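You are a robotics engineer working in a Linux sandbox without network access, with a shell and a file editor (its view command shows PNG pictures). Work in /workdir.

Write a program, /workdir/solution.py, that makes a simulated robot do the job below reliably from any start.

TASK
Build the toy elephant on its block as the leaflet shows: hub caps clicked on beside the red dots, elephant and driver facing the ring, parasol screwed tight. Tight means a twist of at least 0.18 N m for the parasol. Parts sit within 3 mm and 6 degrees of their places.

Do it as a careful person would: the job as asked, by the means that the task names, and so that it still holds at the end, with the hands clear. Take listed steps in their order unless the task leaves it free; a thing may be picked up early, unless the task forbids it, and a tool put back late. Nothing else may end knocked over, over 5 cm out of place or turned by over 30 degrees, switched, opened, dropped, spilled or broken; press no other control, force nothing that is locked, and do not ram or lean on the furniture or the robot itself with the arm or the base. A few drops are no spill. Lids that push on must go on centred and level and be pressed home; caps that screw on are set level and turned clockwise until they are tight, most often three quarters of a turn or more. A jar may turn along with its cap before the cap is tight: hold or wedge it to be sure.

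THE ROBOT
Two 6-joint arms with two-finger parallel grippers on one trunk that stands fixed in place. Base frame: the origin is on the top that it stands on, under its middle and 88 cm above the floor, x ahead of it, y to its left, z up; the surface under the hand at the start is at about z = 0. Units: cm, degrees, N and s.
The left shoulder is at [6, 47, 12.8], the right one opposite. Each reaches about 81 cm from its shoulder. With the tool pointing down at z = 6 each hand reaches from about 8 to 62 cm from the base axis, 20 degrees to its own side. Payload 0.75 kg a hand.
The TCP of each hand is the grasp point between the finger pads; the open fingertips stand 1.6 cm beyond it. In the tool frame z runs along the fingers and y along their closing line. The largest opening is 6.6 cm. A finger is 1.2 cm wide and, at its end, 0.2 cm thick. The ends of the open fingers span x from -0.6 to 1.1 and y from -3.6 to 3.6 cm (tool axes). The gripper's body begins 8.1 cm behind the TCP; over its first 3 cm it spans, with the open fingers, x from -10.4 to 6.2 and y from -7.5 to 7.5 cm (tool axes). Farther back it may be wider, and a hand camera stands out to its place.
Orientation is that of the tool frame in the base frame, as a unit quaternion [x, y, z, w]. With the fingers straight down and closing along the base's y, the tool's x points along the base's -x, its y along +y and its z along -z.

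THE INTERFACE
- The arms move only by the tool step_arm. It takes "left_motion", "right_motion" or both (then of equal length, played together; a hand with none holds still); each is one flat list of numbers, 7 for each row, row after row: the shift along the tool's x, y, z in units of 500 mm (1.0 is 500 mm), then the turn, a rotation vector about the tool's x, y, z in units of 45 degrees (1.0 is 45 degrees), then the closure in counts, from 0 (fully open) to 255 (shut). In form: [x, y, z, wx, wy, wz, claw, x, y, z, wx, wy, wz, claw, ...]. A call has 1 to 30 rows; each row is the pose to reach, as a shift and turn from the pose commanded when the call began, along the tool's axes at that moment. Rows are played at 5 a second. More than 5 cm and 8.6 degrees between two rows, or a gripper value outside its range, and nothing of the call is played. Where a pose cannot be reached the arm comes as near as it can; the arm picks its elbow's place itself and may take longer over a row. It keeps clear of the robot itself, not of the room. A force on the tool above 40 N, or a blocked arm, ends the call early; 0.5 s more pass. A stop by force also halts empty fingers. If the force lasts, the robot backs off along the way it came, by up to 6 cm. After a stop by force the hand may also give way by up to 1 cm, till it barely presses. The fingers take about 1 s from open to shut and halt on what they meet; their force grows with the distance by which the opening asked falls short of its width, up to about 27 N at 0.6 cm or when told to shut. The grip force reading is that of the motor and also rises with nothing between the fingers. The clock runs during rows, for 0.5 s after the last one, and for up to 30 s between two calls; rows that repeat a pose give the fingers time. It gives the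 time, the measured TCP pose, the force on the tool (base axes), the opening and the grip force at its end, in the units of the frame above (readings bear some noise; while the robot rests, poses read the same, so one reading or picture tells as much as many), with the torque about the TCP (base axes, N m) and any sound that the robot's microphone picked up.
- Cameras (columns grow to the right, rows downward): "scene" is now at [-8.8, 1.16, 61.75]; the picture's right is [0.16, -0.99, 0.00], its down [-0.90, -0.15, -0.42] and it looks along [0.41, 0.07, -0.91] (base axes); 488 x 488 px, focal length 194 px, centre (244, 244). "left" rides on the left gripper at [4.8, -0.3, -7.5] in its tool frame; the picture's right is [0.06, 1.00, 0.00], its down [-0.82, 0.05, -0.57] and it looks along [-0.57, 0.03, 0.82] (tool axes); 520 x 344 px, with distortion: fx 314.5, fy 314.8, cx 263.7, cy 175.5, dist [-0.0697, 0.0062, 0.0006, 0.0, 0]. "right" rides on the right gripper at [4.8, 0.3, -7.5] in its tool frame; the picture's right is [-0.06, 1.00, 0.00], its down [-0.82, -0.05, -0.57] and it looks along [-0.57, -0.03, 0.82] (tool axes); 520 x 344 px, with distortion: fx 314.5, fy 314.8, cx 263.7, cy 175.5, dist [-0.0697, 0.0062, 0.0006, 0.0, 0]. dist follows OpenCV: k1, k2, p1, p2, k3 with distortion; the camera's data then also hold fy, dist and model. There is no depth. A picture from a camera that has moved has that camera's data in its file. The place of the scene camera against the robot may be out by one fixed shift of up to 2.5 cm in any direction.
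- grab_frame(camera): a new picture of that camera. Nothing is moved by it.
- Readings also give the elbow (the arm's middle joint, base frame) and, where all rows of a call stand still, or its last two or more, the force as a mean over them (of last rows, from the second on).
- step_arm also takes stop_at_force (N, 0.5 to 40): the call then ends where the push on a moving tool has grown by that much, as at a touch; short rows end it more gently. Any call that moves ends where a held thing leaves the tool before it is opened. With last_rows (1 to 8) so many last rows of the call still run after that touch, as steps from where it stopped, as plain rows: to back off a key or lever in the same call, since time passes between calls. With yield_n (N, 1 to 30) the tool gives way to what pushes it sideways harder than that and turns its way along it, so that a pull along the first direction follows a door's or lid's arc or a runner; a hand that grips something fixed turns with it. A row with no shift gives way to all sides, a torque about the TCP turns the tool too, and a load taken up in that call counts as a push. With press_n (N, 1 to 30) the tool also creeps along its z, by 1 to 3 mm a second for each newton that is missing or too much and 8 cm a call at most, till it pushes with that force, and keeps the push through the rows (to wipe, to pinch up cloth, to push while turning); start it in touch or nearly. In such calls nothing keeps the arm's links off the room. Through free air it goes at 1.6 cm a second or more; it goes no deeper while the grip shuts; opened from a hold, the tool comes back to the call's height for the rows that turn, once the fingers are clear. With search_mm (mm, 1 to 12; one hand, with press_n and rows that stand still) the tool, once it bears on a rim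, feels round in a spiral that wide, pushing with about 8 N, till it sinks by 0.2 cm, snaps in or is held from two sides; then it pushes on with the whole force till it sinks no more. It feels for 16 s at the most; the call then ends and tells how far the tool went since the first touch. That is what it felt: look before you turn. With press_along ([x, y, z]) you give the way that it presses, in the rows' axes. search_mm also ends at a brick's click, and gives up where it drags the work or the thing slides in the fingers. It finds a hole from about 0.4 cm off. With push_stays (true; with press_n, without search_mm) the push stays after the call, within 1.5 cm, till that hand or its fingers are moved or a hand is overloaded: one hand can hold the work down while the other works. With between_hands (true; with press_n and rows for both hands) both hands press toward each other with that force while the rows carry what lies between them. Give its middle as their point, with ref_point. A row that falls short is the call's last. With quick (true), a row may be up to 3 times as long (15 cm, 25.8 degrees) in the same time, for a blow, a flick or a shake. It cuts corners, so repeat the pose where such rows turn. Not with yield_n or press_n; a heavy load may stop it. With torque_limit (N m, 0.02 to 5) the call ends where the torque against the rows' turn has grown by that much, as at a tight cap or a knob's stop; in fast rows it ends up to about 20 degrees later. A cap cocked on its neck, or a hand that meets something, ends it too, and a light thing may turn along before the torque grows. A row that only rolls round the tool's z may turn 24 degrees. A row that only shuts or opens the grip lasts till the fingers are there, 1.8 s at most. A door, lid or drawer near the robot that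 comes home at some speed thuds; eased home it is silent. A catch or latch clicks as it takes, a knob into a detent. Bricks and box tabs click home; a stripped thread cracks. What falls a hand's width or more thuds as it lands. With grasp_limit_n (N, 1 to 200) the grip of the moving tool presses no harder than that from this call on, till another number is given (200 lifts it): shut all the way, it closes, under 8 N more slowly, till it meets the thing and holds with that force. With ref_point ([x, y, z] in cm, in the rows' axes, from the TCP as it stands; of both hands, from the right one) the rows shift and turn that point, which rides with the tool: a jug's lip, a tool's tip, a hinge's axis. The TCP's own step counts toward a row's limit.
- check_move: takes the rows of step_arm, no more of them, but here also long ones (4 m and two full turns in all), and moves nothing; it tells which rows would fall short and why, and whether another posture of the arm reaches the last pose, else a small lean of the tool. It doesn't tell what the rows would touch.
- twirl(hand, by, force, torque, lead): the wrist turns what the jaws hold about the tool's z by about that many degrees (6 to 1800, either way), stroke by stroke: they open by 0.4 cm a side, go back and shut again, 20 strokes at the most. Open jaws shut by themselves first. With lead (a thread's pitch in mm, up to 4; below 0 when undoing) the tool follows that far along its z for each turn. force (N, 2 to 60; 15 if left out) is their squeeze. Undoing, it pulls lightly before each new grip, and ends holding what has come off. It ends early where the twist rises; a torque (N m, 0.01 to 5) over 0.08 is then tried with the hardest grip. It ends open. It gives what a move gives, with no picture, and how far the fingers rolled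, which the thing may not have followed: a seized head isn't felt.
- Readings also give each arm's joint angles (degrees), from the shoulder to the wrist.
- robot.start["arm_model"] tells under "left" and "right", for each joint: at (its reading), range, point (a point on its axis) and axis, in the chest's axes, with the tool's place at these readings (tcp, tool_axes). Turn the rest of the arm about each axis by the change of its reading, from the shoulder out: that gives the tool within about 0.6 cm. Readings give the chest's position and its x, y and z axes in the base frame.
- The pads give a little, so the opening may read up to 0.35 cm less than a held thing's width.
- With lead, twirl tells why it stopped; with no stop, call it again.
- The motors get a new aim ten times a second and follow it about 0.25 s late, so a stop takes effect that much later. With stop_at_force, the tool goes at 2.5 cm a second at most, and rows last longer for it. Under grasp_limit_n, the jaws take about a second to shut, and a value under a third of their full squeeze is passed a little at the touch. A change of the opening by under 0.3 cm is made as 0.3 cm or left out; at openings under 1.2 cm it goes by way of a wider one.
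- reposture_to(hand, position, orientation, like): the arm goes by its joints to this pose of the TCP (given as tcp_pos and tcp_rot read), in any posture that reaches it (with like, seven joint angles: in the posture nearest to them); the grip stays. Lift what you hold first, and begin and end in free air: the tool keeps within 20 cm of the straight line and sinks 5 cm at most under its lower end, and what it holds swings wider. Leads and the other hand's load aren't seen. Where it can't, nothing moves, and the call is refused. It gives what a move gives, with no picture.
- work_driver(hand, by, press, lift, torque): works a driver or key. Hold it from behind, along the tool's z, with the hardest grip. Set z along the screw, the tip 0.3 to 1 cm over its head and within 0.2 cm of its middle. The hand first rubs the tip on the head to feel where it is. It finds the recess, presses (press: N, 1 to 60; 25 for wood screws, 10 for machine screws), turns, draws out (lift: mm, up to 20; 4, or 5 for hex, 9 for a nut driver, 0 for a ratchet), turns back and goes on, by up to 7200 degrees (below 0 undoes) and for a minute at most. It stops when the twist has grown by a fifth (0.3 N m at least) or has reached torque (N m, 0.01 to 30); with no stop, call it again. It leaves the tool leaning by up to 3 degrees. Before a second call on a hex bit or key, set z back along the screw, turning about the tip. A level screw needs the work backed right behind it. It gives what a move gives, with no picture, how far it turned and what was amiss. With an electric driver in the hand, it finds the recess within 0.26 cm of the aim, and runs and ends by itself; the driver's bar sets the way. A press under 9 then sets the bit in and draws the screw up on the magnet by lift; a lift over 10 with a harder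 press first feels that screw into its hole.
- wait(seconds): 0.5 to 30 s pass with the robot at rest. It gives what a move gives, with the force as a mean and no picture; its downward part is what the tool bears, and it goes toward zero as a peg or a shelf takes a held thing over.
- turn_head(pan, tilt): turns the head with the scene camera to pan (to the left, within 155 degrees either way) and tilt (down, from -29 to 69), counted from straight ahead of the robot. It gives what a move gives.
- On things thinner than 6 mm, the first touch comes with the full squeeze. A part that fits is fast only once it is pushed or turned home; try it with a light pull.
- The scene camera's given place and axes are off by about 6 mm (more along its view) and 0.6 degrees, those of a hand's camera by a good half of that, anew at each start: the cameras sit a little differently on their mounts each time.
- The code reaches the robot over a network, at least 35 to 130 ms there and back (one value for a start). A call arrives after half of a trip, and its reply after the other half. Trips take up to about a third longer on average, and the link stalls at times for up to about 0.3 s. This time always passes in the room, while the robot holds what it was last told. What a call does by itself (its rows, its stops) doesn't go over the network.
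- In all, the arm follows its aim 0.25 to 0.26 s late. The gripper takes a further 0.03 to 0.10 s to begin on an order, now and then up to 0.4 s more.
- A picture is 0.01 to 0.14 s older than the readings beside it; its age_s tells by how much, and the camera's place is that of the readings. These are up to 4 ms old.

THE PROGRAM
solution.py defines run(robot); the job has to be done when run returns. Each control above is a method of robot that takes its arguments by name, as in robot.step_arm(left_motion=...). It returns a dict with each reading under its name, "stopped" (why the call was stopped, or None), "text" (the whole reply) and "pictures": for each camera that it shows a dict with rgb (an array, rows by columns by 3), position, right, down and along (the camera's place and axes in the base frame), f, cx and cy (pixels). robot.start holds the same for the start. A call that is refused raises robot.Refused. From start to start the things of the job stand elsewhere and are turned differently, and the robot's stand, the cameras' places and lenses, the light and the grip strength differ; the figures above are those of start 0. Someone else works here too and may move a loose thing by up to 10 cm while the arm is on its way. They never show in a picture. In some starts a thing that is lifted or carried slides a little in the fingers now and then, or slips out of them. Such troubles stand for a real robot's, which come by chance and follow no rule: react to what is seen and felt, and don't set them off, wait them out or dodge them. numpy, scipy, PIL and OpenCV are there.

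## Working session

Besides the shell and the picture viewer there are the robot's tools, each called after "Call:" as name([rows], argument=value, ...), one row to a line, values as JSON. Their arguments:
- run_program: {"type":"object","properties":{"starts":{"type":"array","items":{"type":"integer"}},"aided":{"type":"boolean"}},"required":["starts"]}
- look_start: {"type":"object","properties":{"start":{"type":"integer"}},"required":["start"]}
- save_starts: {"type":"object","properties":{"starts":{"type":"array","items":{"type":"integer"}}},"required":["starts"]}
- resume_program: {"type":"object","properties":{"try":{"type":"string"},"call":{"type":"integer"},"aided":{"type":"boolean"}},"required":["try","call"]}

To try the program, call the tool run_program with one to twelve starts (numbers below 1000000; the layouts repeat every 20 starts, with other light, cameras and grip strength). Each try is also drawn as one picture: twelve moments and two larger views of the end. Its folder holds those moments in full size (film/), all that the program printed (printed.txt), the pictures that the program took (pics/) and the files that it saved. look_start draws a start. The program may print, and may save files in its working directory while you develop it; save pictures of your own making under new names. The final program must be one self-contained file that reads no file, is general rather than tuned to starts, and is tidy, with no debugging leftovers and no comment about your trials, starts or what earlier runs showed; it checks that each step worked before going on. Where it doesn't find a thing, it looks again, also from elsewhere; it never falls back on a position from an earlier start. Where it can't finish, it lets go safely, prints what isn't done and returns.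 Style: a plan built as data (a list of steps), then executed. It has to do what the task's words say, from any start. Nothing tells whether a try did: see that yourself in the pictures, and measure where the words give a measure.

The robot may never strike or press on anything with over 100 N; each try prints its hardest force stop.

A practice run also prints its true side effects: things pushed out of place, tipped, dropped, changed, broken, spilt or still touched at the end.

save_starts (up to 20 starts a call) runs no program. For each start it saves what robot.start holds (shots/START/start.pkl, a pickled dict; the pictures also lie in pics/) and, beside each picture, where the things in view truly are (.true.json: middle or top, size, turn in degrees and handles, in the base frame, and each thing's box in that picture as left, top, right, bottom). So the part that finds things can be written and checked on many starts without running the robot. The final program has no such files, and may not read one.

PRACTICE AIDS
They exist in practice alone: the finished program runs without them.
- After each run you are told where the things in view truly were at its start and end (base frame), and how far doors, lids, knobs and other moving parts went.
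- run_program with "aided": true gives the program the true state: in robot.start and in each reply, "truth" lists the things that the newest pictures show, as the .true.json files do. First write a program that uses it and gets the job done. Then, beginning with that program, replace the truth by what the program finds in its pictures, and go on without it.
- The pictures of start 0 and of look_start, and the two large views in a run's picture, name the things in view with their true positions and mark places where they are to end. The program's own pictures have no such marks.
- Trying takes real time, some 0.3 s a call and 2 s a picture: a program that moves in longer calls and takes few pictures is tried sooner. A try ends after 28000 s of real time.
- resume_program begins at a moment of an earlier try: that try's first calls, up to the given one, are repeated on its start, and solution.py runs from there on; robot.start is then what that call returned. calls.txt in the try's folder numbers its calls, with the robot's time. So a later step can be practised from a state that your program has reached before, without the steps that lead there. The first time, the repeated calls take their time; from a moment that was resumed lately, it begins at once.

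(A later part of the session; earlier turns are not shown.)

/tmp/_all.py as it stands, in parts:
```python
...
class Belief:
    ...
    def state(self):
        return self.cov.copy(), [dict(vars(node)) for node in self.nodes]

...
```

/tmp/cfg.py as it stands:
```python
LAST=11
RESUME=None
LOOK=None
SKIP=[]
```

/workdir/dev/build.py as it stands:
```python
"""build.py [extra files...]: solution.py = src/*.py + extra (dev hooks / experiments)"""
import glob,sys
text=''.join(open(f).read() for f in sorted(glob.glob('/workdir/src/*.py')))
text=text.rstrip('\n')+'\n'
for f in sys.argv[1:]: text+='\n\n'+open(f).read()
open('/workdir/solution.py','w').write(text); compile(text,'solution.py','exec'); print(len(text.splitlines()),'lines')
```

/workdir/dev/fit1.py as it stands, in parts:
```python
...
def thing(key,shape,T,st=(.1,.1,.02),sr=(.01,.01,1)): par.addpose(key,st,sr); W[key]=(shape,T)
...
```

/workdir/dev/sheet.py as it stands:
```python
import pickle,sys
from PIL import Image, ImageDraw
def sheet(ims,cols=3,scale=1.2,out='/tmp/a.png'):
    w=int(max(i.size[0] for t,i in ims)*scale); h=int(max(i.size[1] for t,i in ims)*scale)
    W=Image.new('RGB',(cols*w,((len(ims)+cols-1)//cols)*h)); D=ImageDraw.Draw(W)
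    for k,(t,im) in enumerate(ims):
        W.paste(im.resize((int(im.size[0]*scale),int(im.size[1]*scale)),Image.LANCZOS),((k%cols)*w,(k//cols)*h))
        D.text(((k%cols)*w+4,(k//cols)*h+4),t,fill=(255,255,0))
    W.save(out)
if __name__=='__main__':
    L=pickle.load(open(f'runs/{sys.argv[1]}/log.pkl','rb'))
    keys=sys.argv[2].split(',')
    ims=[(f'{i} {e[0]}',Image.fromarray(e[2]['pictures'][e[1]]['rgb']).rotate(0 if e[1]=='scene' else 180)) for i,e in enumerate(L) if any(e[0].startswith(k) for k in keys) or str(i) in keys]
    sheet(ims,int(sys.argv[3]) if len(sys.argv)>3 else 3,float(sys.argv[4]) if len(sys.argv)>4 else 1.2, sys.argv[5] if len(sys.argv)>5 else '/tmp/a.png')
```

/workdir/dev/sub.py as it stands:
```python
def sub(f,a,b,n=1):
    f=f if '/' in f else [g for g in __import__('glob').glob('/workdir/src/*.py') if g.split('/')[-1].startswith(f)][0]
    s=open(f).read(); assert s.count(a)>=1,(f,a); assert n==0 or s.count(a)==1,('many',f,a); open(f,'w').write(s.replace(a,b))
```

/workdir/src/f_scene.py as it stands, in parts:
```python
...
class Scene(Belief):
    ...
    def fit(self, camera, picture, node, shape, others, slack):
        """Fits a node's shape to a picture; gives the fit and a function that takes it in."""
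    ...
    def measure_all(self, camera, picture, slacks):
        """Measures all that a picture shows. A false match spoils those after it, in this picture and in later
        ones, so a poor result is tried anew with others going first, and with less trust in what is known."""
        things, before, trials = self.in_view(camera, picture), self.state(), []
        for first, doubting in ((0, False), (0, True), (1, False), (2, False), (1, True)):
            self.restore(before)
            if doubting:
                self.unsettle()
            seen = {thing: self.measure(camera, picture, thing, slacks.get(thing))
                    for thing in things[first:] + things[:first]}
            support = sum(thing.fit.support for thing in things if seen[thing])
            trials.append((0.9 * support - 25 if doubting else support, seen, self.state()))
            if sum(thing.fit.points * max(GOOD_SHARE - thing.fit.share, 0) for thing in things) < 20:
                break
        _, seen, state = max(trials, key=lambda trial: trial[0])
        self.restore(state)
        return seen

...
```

```bash
cd /workdir; cat src/e_belief.py; cat src/c_models.py | sed -n 1,159p
```

```text
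# ---------------------------------------------------------------- what is known, and how well


def spread_of(shifts, turns, axes=np.eye(3)):
    """The covariance of a pose, from standard deviations along and about three axes."""
    return block_diag(*(axes @ np.diag(np.broadcast_to(v, 3) ** 2.0) @ axes.T for v in (shifts, turns)))


def spread_about(point, spread):
    """The covariance of a pose that strays so much about one of its points."""
    lever = adjoint(shift(point))
    return lever @ spread @ lever.T


class Node:
    """A pose in its parent's frame, or in the base frame."""

    def __init__(self, local=np.eye(4), parent=None):
        self.local, self.parent, self.slot = local, parent, None

    @property
    def pose(self):
        return self.local if self.parent is None else self.parent.pose @ self.local

    def effect(self):
        return np.eye(6)

    def correct(self, change):
        self.local = self.local @ nudge(change)


class Linkage(Node):
    """An arm whose joints truly stand at fixed offsets from their readings."""

    def __init__(self, side):
        super().__init__()
        self.side, self.joints, self.offsets = side, np.zeros(6), np.zeros(6)

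    def effect(self):
        return jacobian(self.side, self.joints + self.offsets)

    def correct(self, change):
        self.offsets = self.offsets + change
        self.local = tool_pose(self.side, self.joints + self.offsets)


class Belief:
    """A Kalman filter over a tree of poses: the arms, the cameras and the things."""

    def __init__(self):
        self.nodes, self.cov = [], np.zeros((0, 0))

    def add(self, node, spread=np.zeros((6, 6))):
        node.slot = slice(len(self.cov), len(self.cov) + 6)
        self.nodes.append(node)
        self.cov = block_diag(self.cov, spread)
        return node

    def state(self):
        return self.cov.copy(), [dict(vars(node)) for node in self.nodes]

    def restore(self, state):
        self.cov = state[0].copy()
        for node, values in zip(self.nodes, state[1]):
            vars(node).update(values)

    def slopes(self, node):
        """How a node's pose, along its own axes, depends on every unknown."""
        if node is None:
            return np.zeros((6, len(self.cov)))
        slopes = adjoint(inv(node.local)) @ self.slopes(node.parent)
        slopes[:, node.slot] += node.effect()
        return slopes

    def relative(self, base, node):
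        """A node's pose in another's frame, how it depends on the unknowns, and its covariance."""
        pose = node.pose if base is None else inv(base.pose) @ node.pose
        slopes = self.slopes(node) - adjoint(inv(pose)) @ self.slopes(base)
        return pose, slopes, slopes @ self.cov @ slopes.T

    def learn(self, slopes, before, change, after):
        """Takes in that a quantity of covariance `before` was found changed, with covariance `after`."""
        gain = self.cov @ np.linalg.solve(before, slopes).T
        self.cov = self.cov - gain @ (before - after) @ gain.T
        self.cov = (self.cov + self.cov.T) / 2
        for node in self.nodes:
            node.correct(gain[node.slot] @ change)

    def constrain(self, base, node, twists, values, noise):
        """Takes in that some combinations of a node's shift and turn against another have these values."""
        slopes = np.atleast_2d(twists) @ self.relative(base, node)[1]
        noise = np.diag(np.broadcast_to(noise, len(slopes)) ** 2.0)
        self.learn(slopes, slopes @ self.cov @ slopes.T + noise, np.atleast_1d(values), 0 * noise)

    def loosen(self, node, spread):
        self.cov[node.slot, node.slot] += spread

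    def fade(self, node, kept, spread):
        """Lets a node drift back toward its parent's pose and its usual covariance."""
        node.local = nudge(twist_of(node.local) * kept)
        self.cov[node.slot] *= kept
        self.cov[:, node.slot] *= kept
        self.loosen(node, spread * (1 - kept ** 2))

    def reset(self, node, parent, local, spread):
        node.parent, node.local = parent, local
        self.cov[node.slot] = self.cov[:, node.slot] = 0
        self.loosen(node, spread)

    def attach(self, node, parent):
        """From now on the node rides with this parent."""
        local, slopes, _ = self.relative(parent, node)
        change = np.eye(len(self.cov))
        change[node.slot] = slopes
        node.parent, node.local, self.cov = parent, local, change @ self.cov @ change.T


# ---------------------------------------------------------------- fitting a shape to a picture

Fit = namedtuple("Fit", "change spread share support points")


def pixel_slopes(picture, points, pose):
    """How the pixels of a shape's points move with its shift and turn."""
    moves = np.concatenate([np.broadcast_to(np.eye(3), (len(points), 3, 3)),
                            np.radians(np.cross(np.eye(3), points[:, None]))], 1)
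    moved = picture.project(apply(pose, points[:, None] + moves * 1e-3))
    return np.swapaxes(moved - picture.project(apply(pose, points))[:, None], 1, 2) / 1e-3


def viewing_error(shape, pose):
    """The part of a fit's error that more edge points do not average out."""
    ray = inv(pose)[:3, 3] - shape.middle
    spread = spread_of(0.0008 * norm(ray), 0.1 + 0.25 / shape.radius)
    spread[:3, :3] += np.outer(ray, ray) * (0.002 + 0.004 / shape.radius) ** 2
    return spread_about(shape.middle, spread)


def align(picture, shape, pose, spread, others):
    """Fits a shape to the picture's edges, from a pose in the camera's frame with this covariance."""
    change, left = np.zeros(6), spread
    sway = pixel_slopes(picture, shape.middle[None], pose)[0]
    stray = np.sqrt(np.trace(sway @ spread @ sway.T) / 2)
    if stray > 5:
        distance = norm(apply(pose, shape.middle))
        matcher = Matcher(picture, shape, distance, shadow(picture, others, 0, distance - shape.radius))
        slid = matcher.slide(pose, 3.5 * stray)[2]
        moved = np.diff(picture.project(np.array([apply(p, shape.middle) for p in (pose, slid)])), axis=0)[0]
        gain = spread @ sway.T @ inv(sway @ spread @ sway.T + np.eye(2) * (1 + matcher.cell) ** 2)
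        change, left = gain @ moved, spread - gain @ sway @ spread
    firmness = block_diag(inv(spread), 1 / 0.3 ** 2)
    random = np.random.default_rng(0)
    for _ in range(6):
        here = pose @ nudge(change)
        edges = visible_edges(picture, shape, here, others)
        if len(edges.points) < 12:
            return Fit(change, spread, 0.0, 0.0, len(edges.points))
        pixels, normals = edge_pixels(picture, edges, here)
        slopes = np.einsum("na,nak->nk", normals, pixel_slopes(picture, edges.points, here))
        stray = np.sqrt(np.percentile(((slopes @ left) * slopes).sum(1), 80))
        offsets, strength, brighter = find_edges(picture, edges, pixels, normals, int(np.clip(2.8 * stray + 2, 3, 16)))
        offsets = offsets + (slopes @ change)[:, None]
        width = max(0.7, 0.45 * stray)
        starts = change + random.multivariate_normal(np.zeros(6), left, 400 if stray > 1 else 1, method="eigh")
        starts[0] = change
        few = slice(None, None, len(pixels) // 200 + 1)
        misses = offsets[few] - (starts @ slopes[few].T)[..., None]
        scores = np.log(0.15 + (strength[few] * np.exp(-0.5 * (misses / width) ** 2)).sum(2)) @ edges.weights[few]
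        tries = [climb(np.r_[start, 0], firmness, slopes, edges.weights, offsets, strength, brighter, width)
                 for start in starts[np.argsort(-scores)[:5]]]
        _, state, information, support = max(tries, key=lambda result: result[0])
        moved, change = np.percentile(abs(slopes @ (state[:6] - change)), 90), state[:6]
        after = inv(information)[:6, :6]
        if stray < 1.2 and moved < 0.7:
            break
        left = left * min(0.25, (max(moved, 0.5) / stray / 2) ** 2) + after
    return Fit(change, after, support / edges.weights.sum(), support, len(edges.points))


def climb(state, firmness, slopes, weights, offsets, strength, brighter, width):
    """Moves a pose onto the nearest suitable edges; its seventh number is how far bright areas bleed out."""
    for width in np.geomspace(width, 0.7, 7):
        misses = offsets + brighter * state[6] - (slopes @ state[:6])[:, None]
        shares = strength * np.exp(-0.5 * (misses / width) ** 2)
        total = shares.sum(1) + 1e-12
        trust = weights * total / (total + 0.1)
        rows = np.c_[slopes, -(shares * brighter).sum(1) / total]
        pull = rows.T * trust / (3 * width ** 2)
        information = firmness + pull @ rows
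        state = state + np.linalg.solve(information, pull @ ((shares * misses).sum(1) / total) - firmness @ state)
    score = weights @ np.log(1 + total / 0.1) / 3 - state @ firmness @ state / 2
    return score, state, information, trust.sum()


# ---------------------------------------------------------------- the things' shapes


def finger_solids(opening):
    """Both fingers in the tool's frame. Each is a loop; a row holds x, z and thickness outside, then inside."""
    loop = np.array([(-0.15, 1.60, 0.16, 0.20, -0.17, 0.55), (0.85, 1.59, 0.17, 0.22, -0.17, 0.55),
                     (1.91, -3.88, 2.08, 1.02, -4.34, 1.68), (2.74, -4.75, 1.95, 1.91, -5.28, 1.71),
                     (2.75, -5.28, 1.92, 1.93, -5.44, 1.74), (2.41, -5.75, 1.89, 1.80, -5.58, 1.90),
                     (-2.80, -5.75, 1.93, -1.78, -5.55, 1.69), (-2.18, -3.88, 1.98, -1.12, -3.75, 1.67),
                     (-1.72, -2.65, 1.63, -0.94, -3.28, 1.56)])
    x, z = loop[:, [3, 3, 0, 0]], loop[:, [4, 4, 1, 1]]
    y = opening / 2 - 0.014 + 0.105 * (1.6 - z) + loop[:, [5, 5, 2, 2]] * (0, 1, 1, 0)
    rings = np.stack([x, y, z], -1)
    return [loft(half, BLACK, closed=True) for half in (rings, rings[:, ::-1] * (1, -1, 1))]


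def cart_solids():
    """From the middle of the deck's top; x points away from the ring, y away from the red dots."""
    solids = [prism(rounded(14.0, 6.4, 0.8), -0.65, 0), ring(0.79, 0.14, shift(-7.74, 0, -0.24))]
    solids += [spot(0.35, shift(x, y, 0), HOLE) for x in (-2.31, 2.69) for y in (-1.35, 1.35)]
    for x in (-4.42, 4.42):
        solids += [spot(0.39, shift(x, -2.58, 0), RED),
                   lathe([(0.72, -3.18), (0.72, 3.18)], shift(x, 0, -1.35) @ rx(90))]
        solids += [spot(0.34, shift(x, 3.18 * end, -1.35) @ rx(-90 * end), HOLE) for end in (1, -1)]
    return solids


def stand_solids():
    """The block that the cart rests on, in the frame of a cart that lies squarely on it."""
    return [box((-3.49, -3.36, -5.63), (3.49, 3.36, -0.65), colour=WOOD),
            *(box((-1.08, 3.36 * side, -5.63), (1.08, 4.05 * side, -0.22), colour=WOOD) for side in (1, -1))]


def wheel_solids():
    """From the hub's middle, with z along the bore."""
    return [lathe([(1.95, -0.26), (2.38, -0.26), (2.38, 0.26), (1.95, 0.26)], sides=36, closed=True),
            lathe([(0.41, -0.5), (0.7, -0.5), (0.7, 0.5), (0.41, 0.5)], closed=True)]


def axle_solids():
    """From the middle of its wheel, with z toward the tip."""
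    return [wheel_solids()[0], lathe([(0.7, -0.5), (0.7, 0.5)]),
            lathe([(0.29, 0.5), (0.29, 8.05), (0.22, 8.15), (0.22, 8.75), (0.17, 8.87)], sides=16)]


def cap_solids():
    """From the middle of its mouth, with z toward the closed end."""
    return [lathe([(0.79, 0), (0.79, 0.08)]),
            lathe([(0.8, 0.08), (0.8, 1.05), (0.72, 1.24), (0.55, 1.4), (0.29, 1.53)], colour=RED),
            spot(0.29, rx(180), HOLE), spot(0.28, shift(0, 0, 1.53), BRASS)]


def rest_solids():
    """The axle rest; the axles' tips point along x."""
    solids = [box((-6.0, -6.5, 0), (6.0, 6.5, 0.5), colour=WOOD)]
    for y in (-3.4, 3.4):
        solids += [box((-1.5, y + 0.38 * side, 0.5), (3.5, y + 0.89 * side, 3.14), colour=WOOD) for side in (1, -1)]
    return solids


def rack_solids():
    """The wheel rack; x points from the caps to the wheels."""
    return [box((-5.5, -7.0, 0), (5.5, 7.0, 0.5), colour=WOOD),
            box((1.83, -6.62, 0.5), (4.25, 6.62, 1.5), colour=WOOD),
            box((-4.43, -5.98, 0.5), (-2.07, 5.98, 2.16), colour=WOOD),
            *(box((-4.43, y + 0.66 * side, 2.16), (-2.07, y + 1.03 * side, 2.41), colour=WOOD, weight=0.3)
              for y in (-3.4, 3.4) for side in (1, -1))]


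def holder_solids():
    """The parasol's block."""
    return [box((-3.0, -3.0, 0), (3.0, 3.0, 2.0), colour=WOOD), spot(0.73, shift(0, 0, 2.0), HOLE)]


def leaflet_solids():
    """The leaning leaflet; it faces along -x."""
    return [prism([(-9.65, 0.8), (9.65, 0), (5.2, 26.5)], -21.0, 21.0, rx(90), colour=WHITE)]


def elephant_solids():
    """From the middle between its soles; x points to the tail."""
    solids = [egg((2.06, 2.47, 4.27), shift(0.02, 0, 5.49) @ ry(90), 32),
              egg((1.7, 1.76, 1.85), shift(-5.03, 0, 6.54) @ ry(90)),
              lathe([(1.14, 7.4), (1.14, 7.83)], shift(0.1, 0, 0)),
              lathe([(0.27, 7.83), (0.27, 9.35)], shift(0.1, 0, 0), 12),
              lathe([(0.87, 7.9), (0.87, 8.4)], shift(-4.83, 0, 0)),
              box((-4.83 - 0.25, -0.25, 8.4), (-4.83 + 0.25, 0.25, 9.08)),
              hose([(-6.11, 0, 6.42), (-7.45, 0, 5.37), (-7.59, 0, 4.02), (-7.74, 0, 2.59), (-8.45, 0, 2.12),
                    (-9.08, 0, 2.35), (-9.44, 0, 3.21)], (1.04, 0.78, 0.62, 0.49, 0.38, 0.34, 0.31), weight=0.5),
              hose([(4.15, 0, 6.15), (4.85, 0, 5.2), (4.81, 0, 2.85)], (0.16, 0.17, 0.22), weight=0.3)]
    for side in (1, -1):
        solids += [egg((1.64, 1.18, 0.2), shift(-3.92, 2.16 * side, 6.32) @ rz(32.0 * side) @ ry(90) @ rx(90),
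                       weight=0.5),
                   hose([(-6.09, 0.94 * side, 5.52), (-6.88, 1.23 * side, 4.77), (-7.81, 1.31 * side, 4.63)],
                        (0.24, 0.19, 0.08), colour=WHITE, weight=0.3)]
        for x in (-2.5, 2.5):
            solids += [lathe([(0.87, 0), (0.87, 0.46), (0.78, 0.72), (0.83, 0.9), (0.72, 1.24), (0.82, 2.94),
                              (1.03, 4.65)], shift(x, 1.35 * side, 0), 16),
                       lathe([(0.24, -0.5), (0.29, -0.41), (0.29, 0)], shift(x, 1.35 * side, 0), 12)]
    return solids


def saddle_solids():
    """From the lower end of its hole; the flaps hang down on either side of x."""
    half = np.array([(2.8, -2.93, 2.6, -2.93), (2.8, -1.04, 2.6, -1.15), (1.39, 0.23, 1.3, 0)])
    rings = [[(-2.0, v, w), (2.0, v, w), (2.0, y, z), (-2.0, y, z)]
             for y, z, v, w in np.vstack([half, half[::-1] * (-1, 1, -1, 1)])]
    return [loft(rings, RED), spot(0.34, shift(0, 0, 0.23), HOLE),
            *(box((-2.0, 2.6 * side, -3.2), (2.0, 2.8 * side, -2.93), weight=0.5) for side in (1, -1))]


def seat_solids():
    """From the middle of its underside."""
    return [lathe([(0.34, 0), (1.3, 0), (1.85, 0.32), (1.88, 1.7), (2.07, 1.77), (2.09, 1.97), (1.69, 1.97),
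                   (1.68, 0.35), (0.34, 0.35)], sides=36, closed=True)]


def driver_solids():
    """From the middle of its underside; it faces along -x."""
    return [lathe([(0.83, 0), (0.83, 0.9)]),
            lathe([(0.82, 0.9), (0.61, 1.26), (0.59, 1.5), (0.75, 2.12), (0.72, 2.31), (0.52, 2.57), (0.3, 2.72)],
                  colour=GREEN),
            egg((0.52, 0.52, 0.54), shift(0, 0, 3.1), 16),
            egg((0.7, 0.7, 0.4), shift(0, 0, 3.55), colour=WHITE),
            hose([(-0.55, -0.68, 0.44), (-1.15, -0.66, 0.48), (-1.28, -0.33, 0.45), (-1.28, 0.33, 0.45),
                  (-1.15, 0.66, 0.48), (-0.55, 0.68, 0.44)], [0.26] * 6, weight=0.7),
            *(hose([(-0.05, 0.74 * side, 2.22), (-0.6, 0.89 * side, 1.64), (-1.24, 0.33 * side, 1.72)], [0.17] * 3,
                   weight=0.7) for side in (1, -1))]


def parasol_solids():
    """From the mouth of its sleeve."""
    return [lathe([(0.6, 0), (0.6, 1.37), (0.3, 1.78), (0.3, 4.78)], sides=16),
            lathe([(2.4, 4.78), (2.4, 5.62)], sides=36),
            lathe([(2.4, 5.62), (1.99, 6.05), (1.33, 6.49), (0.31, 6.76)], sides=36, colour=GREEN),
            lathe([(0.24, 6.76), (0.3, 7.25), (0.05, 7.85)], sides=12, weight=0.3)]


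def hand_solids():
    """The gripper's rail, motor and cameras, in the tool's frame."""
    return [box((-2.5, -7.5, -10.2), (2.5, 7.5, -7.2), colour=BLACK),
            box((-3.0, -3.0, -23.0), (3.0, 3.0, -10.2), colour=BLACK),
            box((-10.6, -2.3, -14.0), (-3.0, 2.3, -10.0), colour=BLACK),
            box((4.2, -1.2, -9.6), (6.3, 1.2, -7.4), colour=BLACK)]


def mast_solids():
    """The robot's mast and the feet of its arms, in the base frame."""
    return [lathe([(4.9, 0), (4.9, 4.5), (3.6, 4.6), (3.2, 11.0)], colour=BLACK),
            lathe([(2.1, 0), (2.1, 36.0)], shift(0, 0, 11.0) @ ry(-13), colour=BLACK),
            *(lathe([(10.3, 0), (10.3, 1.5), (6.5, 1.6), (6.5, 17.0)], shift(x, y, 0), colour=BLACK)
              for x, y, _ in SHOULDER.values())]


@lru_cache(maxsize=64)
def shape_of(solids, *sizes):
    return Shape(*solids(*sizes))
```

```bash
cd /workdir; cp -r src /tmp/src_ctx14_a; cat dev/sub.py; cat > /tmp/e1.py <<'EOF'
exec(open('/workdir/dev/sub.py').read())
sub('f_','''            support = sum(thing.fit.support for thing in things if seen[thing])
            trials.append((0.9 * support - 25 if doubting else support, seen, self.state()))
''','''            score = sum(thing.fit.support * (1 - 0.3 / thing.fit.share) for thing in things if seen[thing])
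            trials.append((score * (1 - 0.15 * doubting) - 8 * bool(first) - 12 * doubting, seen, self.state()))
''')
EOF
python3 /tmp/e1.py; cat dev/lib.py | head -30; (timeout 550 python3 dev/unsettle.py 054_start118 054_start116 054_start117 > /tmp/u1.txt 2>&1 &  timeout 550 python3 dev/unsettle.py 054_start122 053_start113 054_start120 054_start121 > /tmp/u2.txt 2>&1; wait); cat /tmp/u1.txt /tmp/u2.txt | cut -c1-220
```

```text
def sub(f,a,b,n=1):
    f=f if '/' in f else [g for g in __import__('glob').glob('/workdir/src/*.py') if g.split('/')[-1].startswith(f)][0]
    s=open(f).read(); assert s.count(a)>=1,(f,a); assert n==0 or s.count(a)==1,('many',f,a); open(f,'w').write(s.replace(a,b))
import sys,os,pickle,json,glob,time
from scipy import ndimage
_src=''.join(open(f).read() for f in sorted(glob.glob('/workdir/src/*.py')))
open('/tmp/_all.py','w').write(_src)
exec(compile(_src,'/tmp/_all.py','exec'))
np.set_printoptions(precision=2,suppress=True,linewidth=180)
from PIL import Image, ImageDraw
sys.path.insert(0,'/workdir/dev')
from sheet import sheet
def overlay(pic,bodies,scale=3,crop=None,hide=(),flip=True,spacing=3):
    im=Image.fromarray(pic.rgb).resize((pic.width*scale,pic.height*scale),Image.BICUBIC); D=ImageDraw.Draw(im)
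    allp=[]
    for sh,T in bodies:
        e=visible_edges(pic,sh,T,[b for b in list(bodies)+list(hide) if b[1] is not T],spacing); px=edge_pixels(pic,e,T)[0]
        for p,o in zip((px+0.5)*scale,e.outline):
            D.ellipse([p[0]-1,p[1]-1,p[0]+.5,p[1]+.5],fill=(255,0,255) if o else (0,255,255))
        allp.append(px)
    if crop:
        P=np.vstack(allp[:1]) if len(allp[0]) else np.array([[260,172]])
        c=(P.min(0)+P.max(0))/2*scale
        im=im.crop((int(c[0]-crop[0]*scale/2),int(c[1]-crop[1]*scale/2),int(c[0]+crop[0]*scale/2),int(c[1]+crop[1]*scale/2)))
    return im.rotate(180) if flip else im
   7 r  holder:0.29>0.83/125 rear wheel:0.14>0.70/119 rack:0.51>0.71/53
   9 r SHAKEN rack:0.27>0.66/211 driver:0.14>0.73/92 front wheel:0.28>0.72/107 block:0.47>0.75/132
   11 r SHAKEN cart:0.08>0.75/152 front wheel:0.00>0.33/119
   13 r SHAKEN cart:0.08>0.76/283 block:0.26>0.72/93 rear axle:0.51>0.68/65
   17 l SHAKEN block:0.56>0.77/136
   59 r SHAKEN rear wheel:0.16>0.75/76
   118 r SHAKEN saddle:0.37>0.70/155 rest:0.46>0.86/57
   120 r SHAKEN saddle:0.32>0.73/144 rest:0.36>0.84/110
   123 r SHAKEN saddle:0.30>0.72/155
   126 r SHAKEN saddle:0.26>0.70/128
   129 r SHAKEN holder:0.27>0.81/271
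   136 r SHAKEN holder:0.16>0.82/257 rack:0.59>0.73/117 rear axle:0.72>0.88/124
   176 r SHAKEN cart:0.36>0.72/139 block:0.39>0.59/97 rack:0.46>0.75/124
   177 r SHAKEN cart:0.35>0.69/150 block:0.43>0.65/99 rack:0.47>0.74/124
   187 r SHAKEN cart:0.52>0.74/255 elephant:0.32>0.68/153 block:0.31>0.67/188 front axle:0.39>0.74/75 rest:0.51>0.72/116
   192 r SHAKEN cart:0.53>0.68/281 elephant:0.35>0.65/193 block:0.25>0.65/188 front axle:0.34>0.68/75 rest:0.48>0.72/98
   195 r SHAKEN block:0.30>0.76/183 rest:0.55>0.73/121 cart:0.47>0.68/188
   197 r SHAKEN cart:0.21>0.67/275 front axle:0.37>0.74/65 block:0.15>0.77/125 rest:0.61>0.79/72
   207 r SHAKEN cart:0.50>0.68/269 front axle:0.34>0.75/64 block:0.32>0.77/136 rest:0.58>0.75/75
   209 r SHAKEN block:0.24>0.80/110 rest:0.55>0.75/93 cart:0.42>0.70/228
   211 r SHAKEN cart:0.44>0.69/245 front axle:0.33>0.71/83 block:0.26>0.77/131 rest:0.56>0.77/79
   213 r SHAKEN cart:0.44>0.69/256 front axle:0.37>0.70/96 block:0.25>0.76/131 rest:0.58>0.81/76
   215 r SHAKEN cart:0.43>0.68/265 front axle:0.35>0.68/89 block:0.29>0.75/139 elephant:0.23>0.41/59 rest:0.61>0.81/56
   217 r SHAKEN cart:0.45>0.67/278 front axle:0.33>0.68/93 block:0.30>0.78/141 rest:0.59>0.80/84
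   219 r SHAKEN cart:0.45>0.68/275 front axle:0.36>0.66/89 block:0.31>0.77/145 elephant:0.24>0.39/61 rest:0.59>0.80/58
   221 r SHAKEN cart:0.44>0.66/268 front axle:0.35>0.68/89 block:0.28>0.77/150 rest:0.58>0.82/60
   223 r SHAKEN cart:0.47>0.69/270 front axle:0.33>0.68/95 block:0.32>0.78/173 rest:0.59>0.81/60
   225 r SHAKEN cart:0.45>0.66/253 front axle:0.36>0.64/104 block:0.27>0.74/162 rest:0.64>0.82/59
   233 r SHAKEN elephant:0.66>0.31/107 rack:0.43>0.57/108 rear wheel:0.28>0.64/206
   235 r SHAKEN rack:0.46>0.69/391 elephant:0.42>0.67/286 rear wheel:0.42>0.68/95
   251 r SHAKEN block:0.75>0.25/91 front cap:0.35>0.69/73 rear cap:0.36>0.66/66 rack:0.48>0.66/740
   256 r SHAKEN front wheel:0.26>0.47/296 rear wheel:0.58>0.39/207 holder:0.42>0.82/109 front cap:0.30>0.70/85
   274 r SHAKEN elephant:0.24>0.65/219 block:0.30>0.74/194 front axle:0.38>0.74/60 cart:0.56>0.71/191
   279 r SHAKEN rear wheel:0.35>0.72/90
   283 l  rack:0.46>0.73/72
   290 r SHAKEN block:0.42>0.73/171 elephant:0.40>0.68/263 front axle:0.56>0.79/53 cart:0.60>0.73/265
   295 r SHAKEN rear wheel:0.32>0.70/97
   307 r SHAKEN cart:0.55>0.71/251 elephant:0.35>0.69/82 block:0.32>0.67/175 front axle:0.42>0.74/67 rest:0.56>0.70/92
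   312 r SHAKEN rear wheel:0.33>0.70/94
   330 r SHAKEN rear wheel:0.29>0.71/98
054_start118 80 89s
054_start116 82 134s
   12 l  front axle:0.38>0.67/284
   16 l SHAKEN front axle:0.42>0.62/344 saddle:0.26>0.65/190
   52 l  block:0.34>0.72/223
   100 l SHAKEN block:0.37>0.74/188
   119 l SHAKEN cart:0.50>0.66/238 block:0.33>0.70/111
054_start117 26 33s
   350 r  rear wheel:0.31>0.53/122
   366 r  rear wheel:0.24>0.63/126 cart:0.60>0.43/88
054_start122 31 56s
   263 r  front wheel:0.38>0.56/125
053_start113 63 96s
054_start120 31 49s
054_start121 40 60s
```

```bash
cd /workdir; cat dev/caps.py; python3 dev/caps.py 054 053 052 | cut -c1-200; cat dev/mk.py | head -60
```

```text
import sys,re,glob
for pat in sys.argv[1:]:
  for run in sorted(glob.glob(f'/workdir/runs/{pat}*')):
    L=open(run+'/log.txt').read()
    for seg in re.split(r'(?=STEP )',L):
        if not re.match(r'STEP \w+ cap',seg): continue
        out=[];on=False
        for l in seg.split('\n'):
            m=re.search(r'tip left (\S+)',l)
            if m:
                on|=float(m[1])<0.5
                if on: out.append('(%d)'%(100*float(m[1])))
            m=re.search(r'move (\w)\w+ rows/pace 0.12 .* F \[\s*(\S+)\s+(\S+)',l)
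            if m and on: out.append('%s%d'%(m[1].upper(),abs(float(m[3]))))
            if 'snap' in l: out.append('SNAP'); on=True
            if 'passed its limit' in l: out.append('STOP')
            if 'TROUBLE' in l: out.append('FAIL')
        print(run[14:].replace('_start',':'),seg[5:6],' '.join(out))
054:116 f (23) R19 (22) L6 R8 (20) L4 R25 (19) L10 R24 (16) L20 SNAP R29 (5) (23) (11)
054:116 r (40) R17 (37) L10 R12 (38) L23 R1 (37) L13 SNAP R4 (27) (39) (30) (11)
054:119 f (49) R17 (18) L0 R19 (14) L18 R23 (13) L26 R25 (5) SNAP L24 (8) (16)
054:119 r (45) R18 (19) L21 R7 (18) L18 R11 (16) L22 R0 (13) L27 R32 (9) L22 STOP R3 (20) L7 (132) FAIL
054:119 r (31) R15 (27) L21 R9 (26) L17 R1 (26) L6 R13 (12) L27 R2 (0) L35 R10 (-1) L13 (89) FAIL
054:119 r FAIL
054:119 r FAIL
054:119 r FAIL
054:119 r (46) R17 (27) L21 R21 (21) L7 R24 (19) L10 SNAP R30 (3) (2) (12)
054:120 f (34) R23 (33) L2 R1 (33) L1 R8 (32) L19 SNAP R4 (23) (28) (24)
054:120 r (42) R23 (31) L21 R11 (34) L18 R7 (30) L20 SNAP R6 (20) (23) (18)
054:121 f (32) R19 (20) L17 R2 (19) L10 SNAP R27 (6) (6) (10)
054:121 r (37) R20 (21) L9 R1 (19) L4 R17 (20) L16 SNAP R30 (5) (2) (8)
054:122 f (23) L18 R5 (22) L16 R1 (22) L9 SNAP R2 (14) (7) (10)
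054:122 r (42) L12 R6 (43) L21 R2 (44) L23 R7 (43) L24 SNAP R5 (20) (14) (25) (14)
054:129 f (24) R22 (18) L7 R0 (15) L7 SNAP R26 (4) (15) (10)
054:129 r (28) R19 (24) L5 R3 (24) L16 R5 (22) L25 SNAP R14 (12) (19) (13)
053:108 f (49) R23 (19) L4 R16 (16) L8 R23 (16) L21 STOP R9 (20) L15 STOP R4 (23) L18 STOP R0 (22) L6 (132) FAIL
053:108 f (37) L1 R5 (38) L3 R18 (37) L13 SNAP R25 (26) (30) (27) (8)
053:108 r (30) L2 R7 (31) L14 R28 (22) L26 R29 (22) SNAP L27 (9) (16) (9)
053:110 f (28) L1 R5 (27) L25 R1 (27) L12 SNAP R26 (18) (16) (16)
053:110 r (37) R20 (33) L18 R1 (33) L20 R7 (33) L14 SNAP R1 (22) (17) (18)
053:111 f (37) R16 (28) L0 R4 (33) L11 R4 (30) L8 SNAP R12 (19) (20) (18)
053:111 r (44) R20 (22) L0 R6 (21) L8 R6 (19) L30 SNAP R4 (10) (10) (6)
053:112 f (37) R16 (22) L2 R16 (21) L4 R19 (22) SNAP L14 (28) (16)
053:112 r FAIL
053:112 r (39) R14 (21) L20 R14 (20) L10 R22 (19) L27 SNAP R6 (9) (17) (8)
053:113 f (38) R19 (17) L12 R1 (19) L18 SNAP R12 (10) (20) (15)
053:113 r (20) L21 R7 (21) L14 R23 (20) L18 SNAP R22 (9) (13) (8) (8)
053:114 f (18) R13 (19) L23 R4 (19) L17 R22 (18) L15 R21 (15) L32 SNAP R6 (21) (25) (17)
053:114 r STOP STOP STOP STOP STOP STOP STOP STOP FAIL
053:114 r (36) R18 (30) L24 R8 (31) L3 R16 (32) SNAP L24 (27) (21)
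053:115 f (30) R20 (30) L0 R3 (32) L8 R10 (33) L14 SNAP R14 (33) (28) (24)
053:115 r (33) L2 R3 (32) L9 R20 (28) L14 SNAP R27 (20) (18) (16)
"""mk.py last [resume=run_dir:k | resume=run_dir:k:lookcall] [skip=..] [extra files]"""
import sys,subprocess,pickle
last=int(sys.argv[1]); res=None; skip=[]; extra=[]; look=None
for a in sys.argv[2:]:
    if a.startswith('resume='):
        d,k,*l=a[7:].split(':'); res=f'/workdir/runs/{d}/states/{k}.pkl'
        if l: look=(f'/workdir/runs/{d}/looks/{l[0]}.pkl',int(l[0]))
        print('resume',d,'call',look[1] if l else pickle.load(open(res,'rb'))['calls'])
    elif a.startswith('skip='): skip=list(map(int,a[5:].split(',')))
    else: extra.append(a)
open('/tmp/cfg.py','w').write(f'LAST={last}\nRESUME={res!r}\nLOOK={look!r}\nSKIP={skip}\n')
subprocess.run(['python3','dev/build.py','dev/hooks.py','/tmp/cfg.py','dev/x_job.py',*extra])
```

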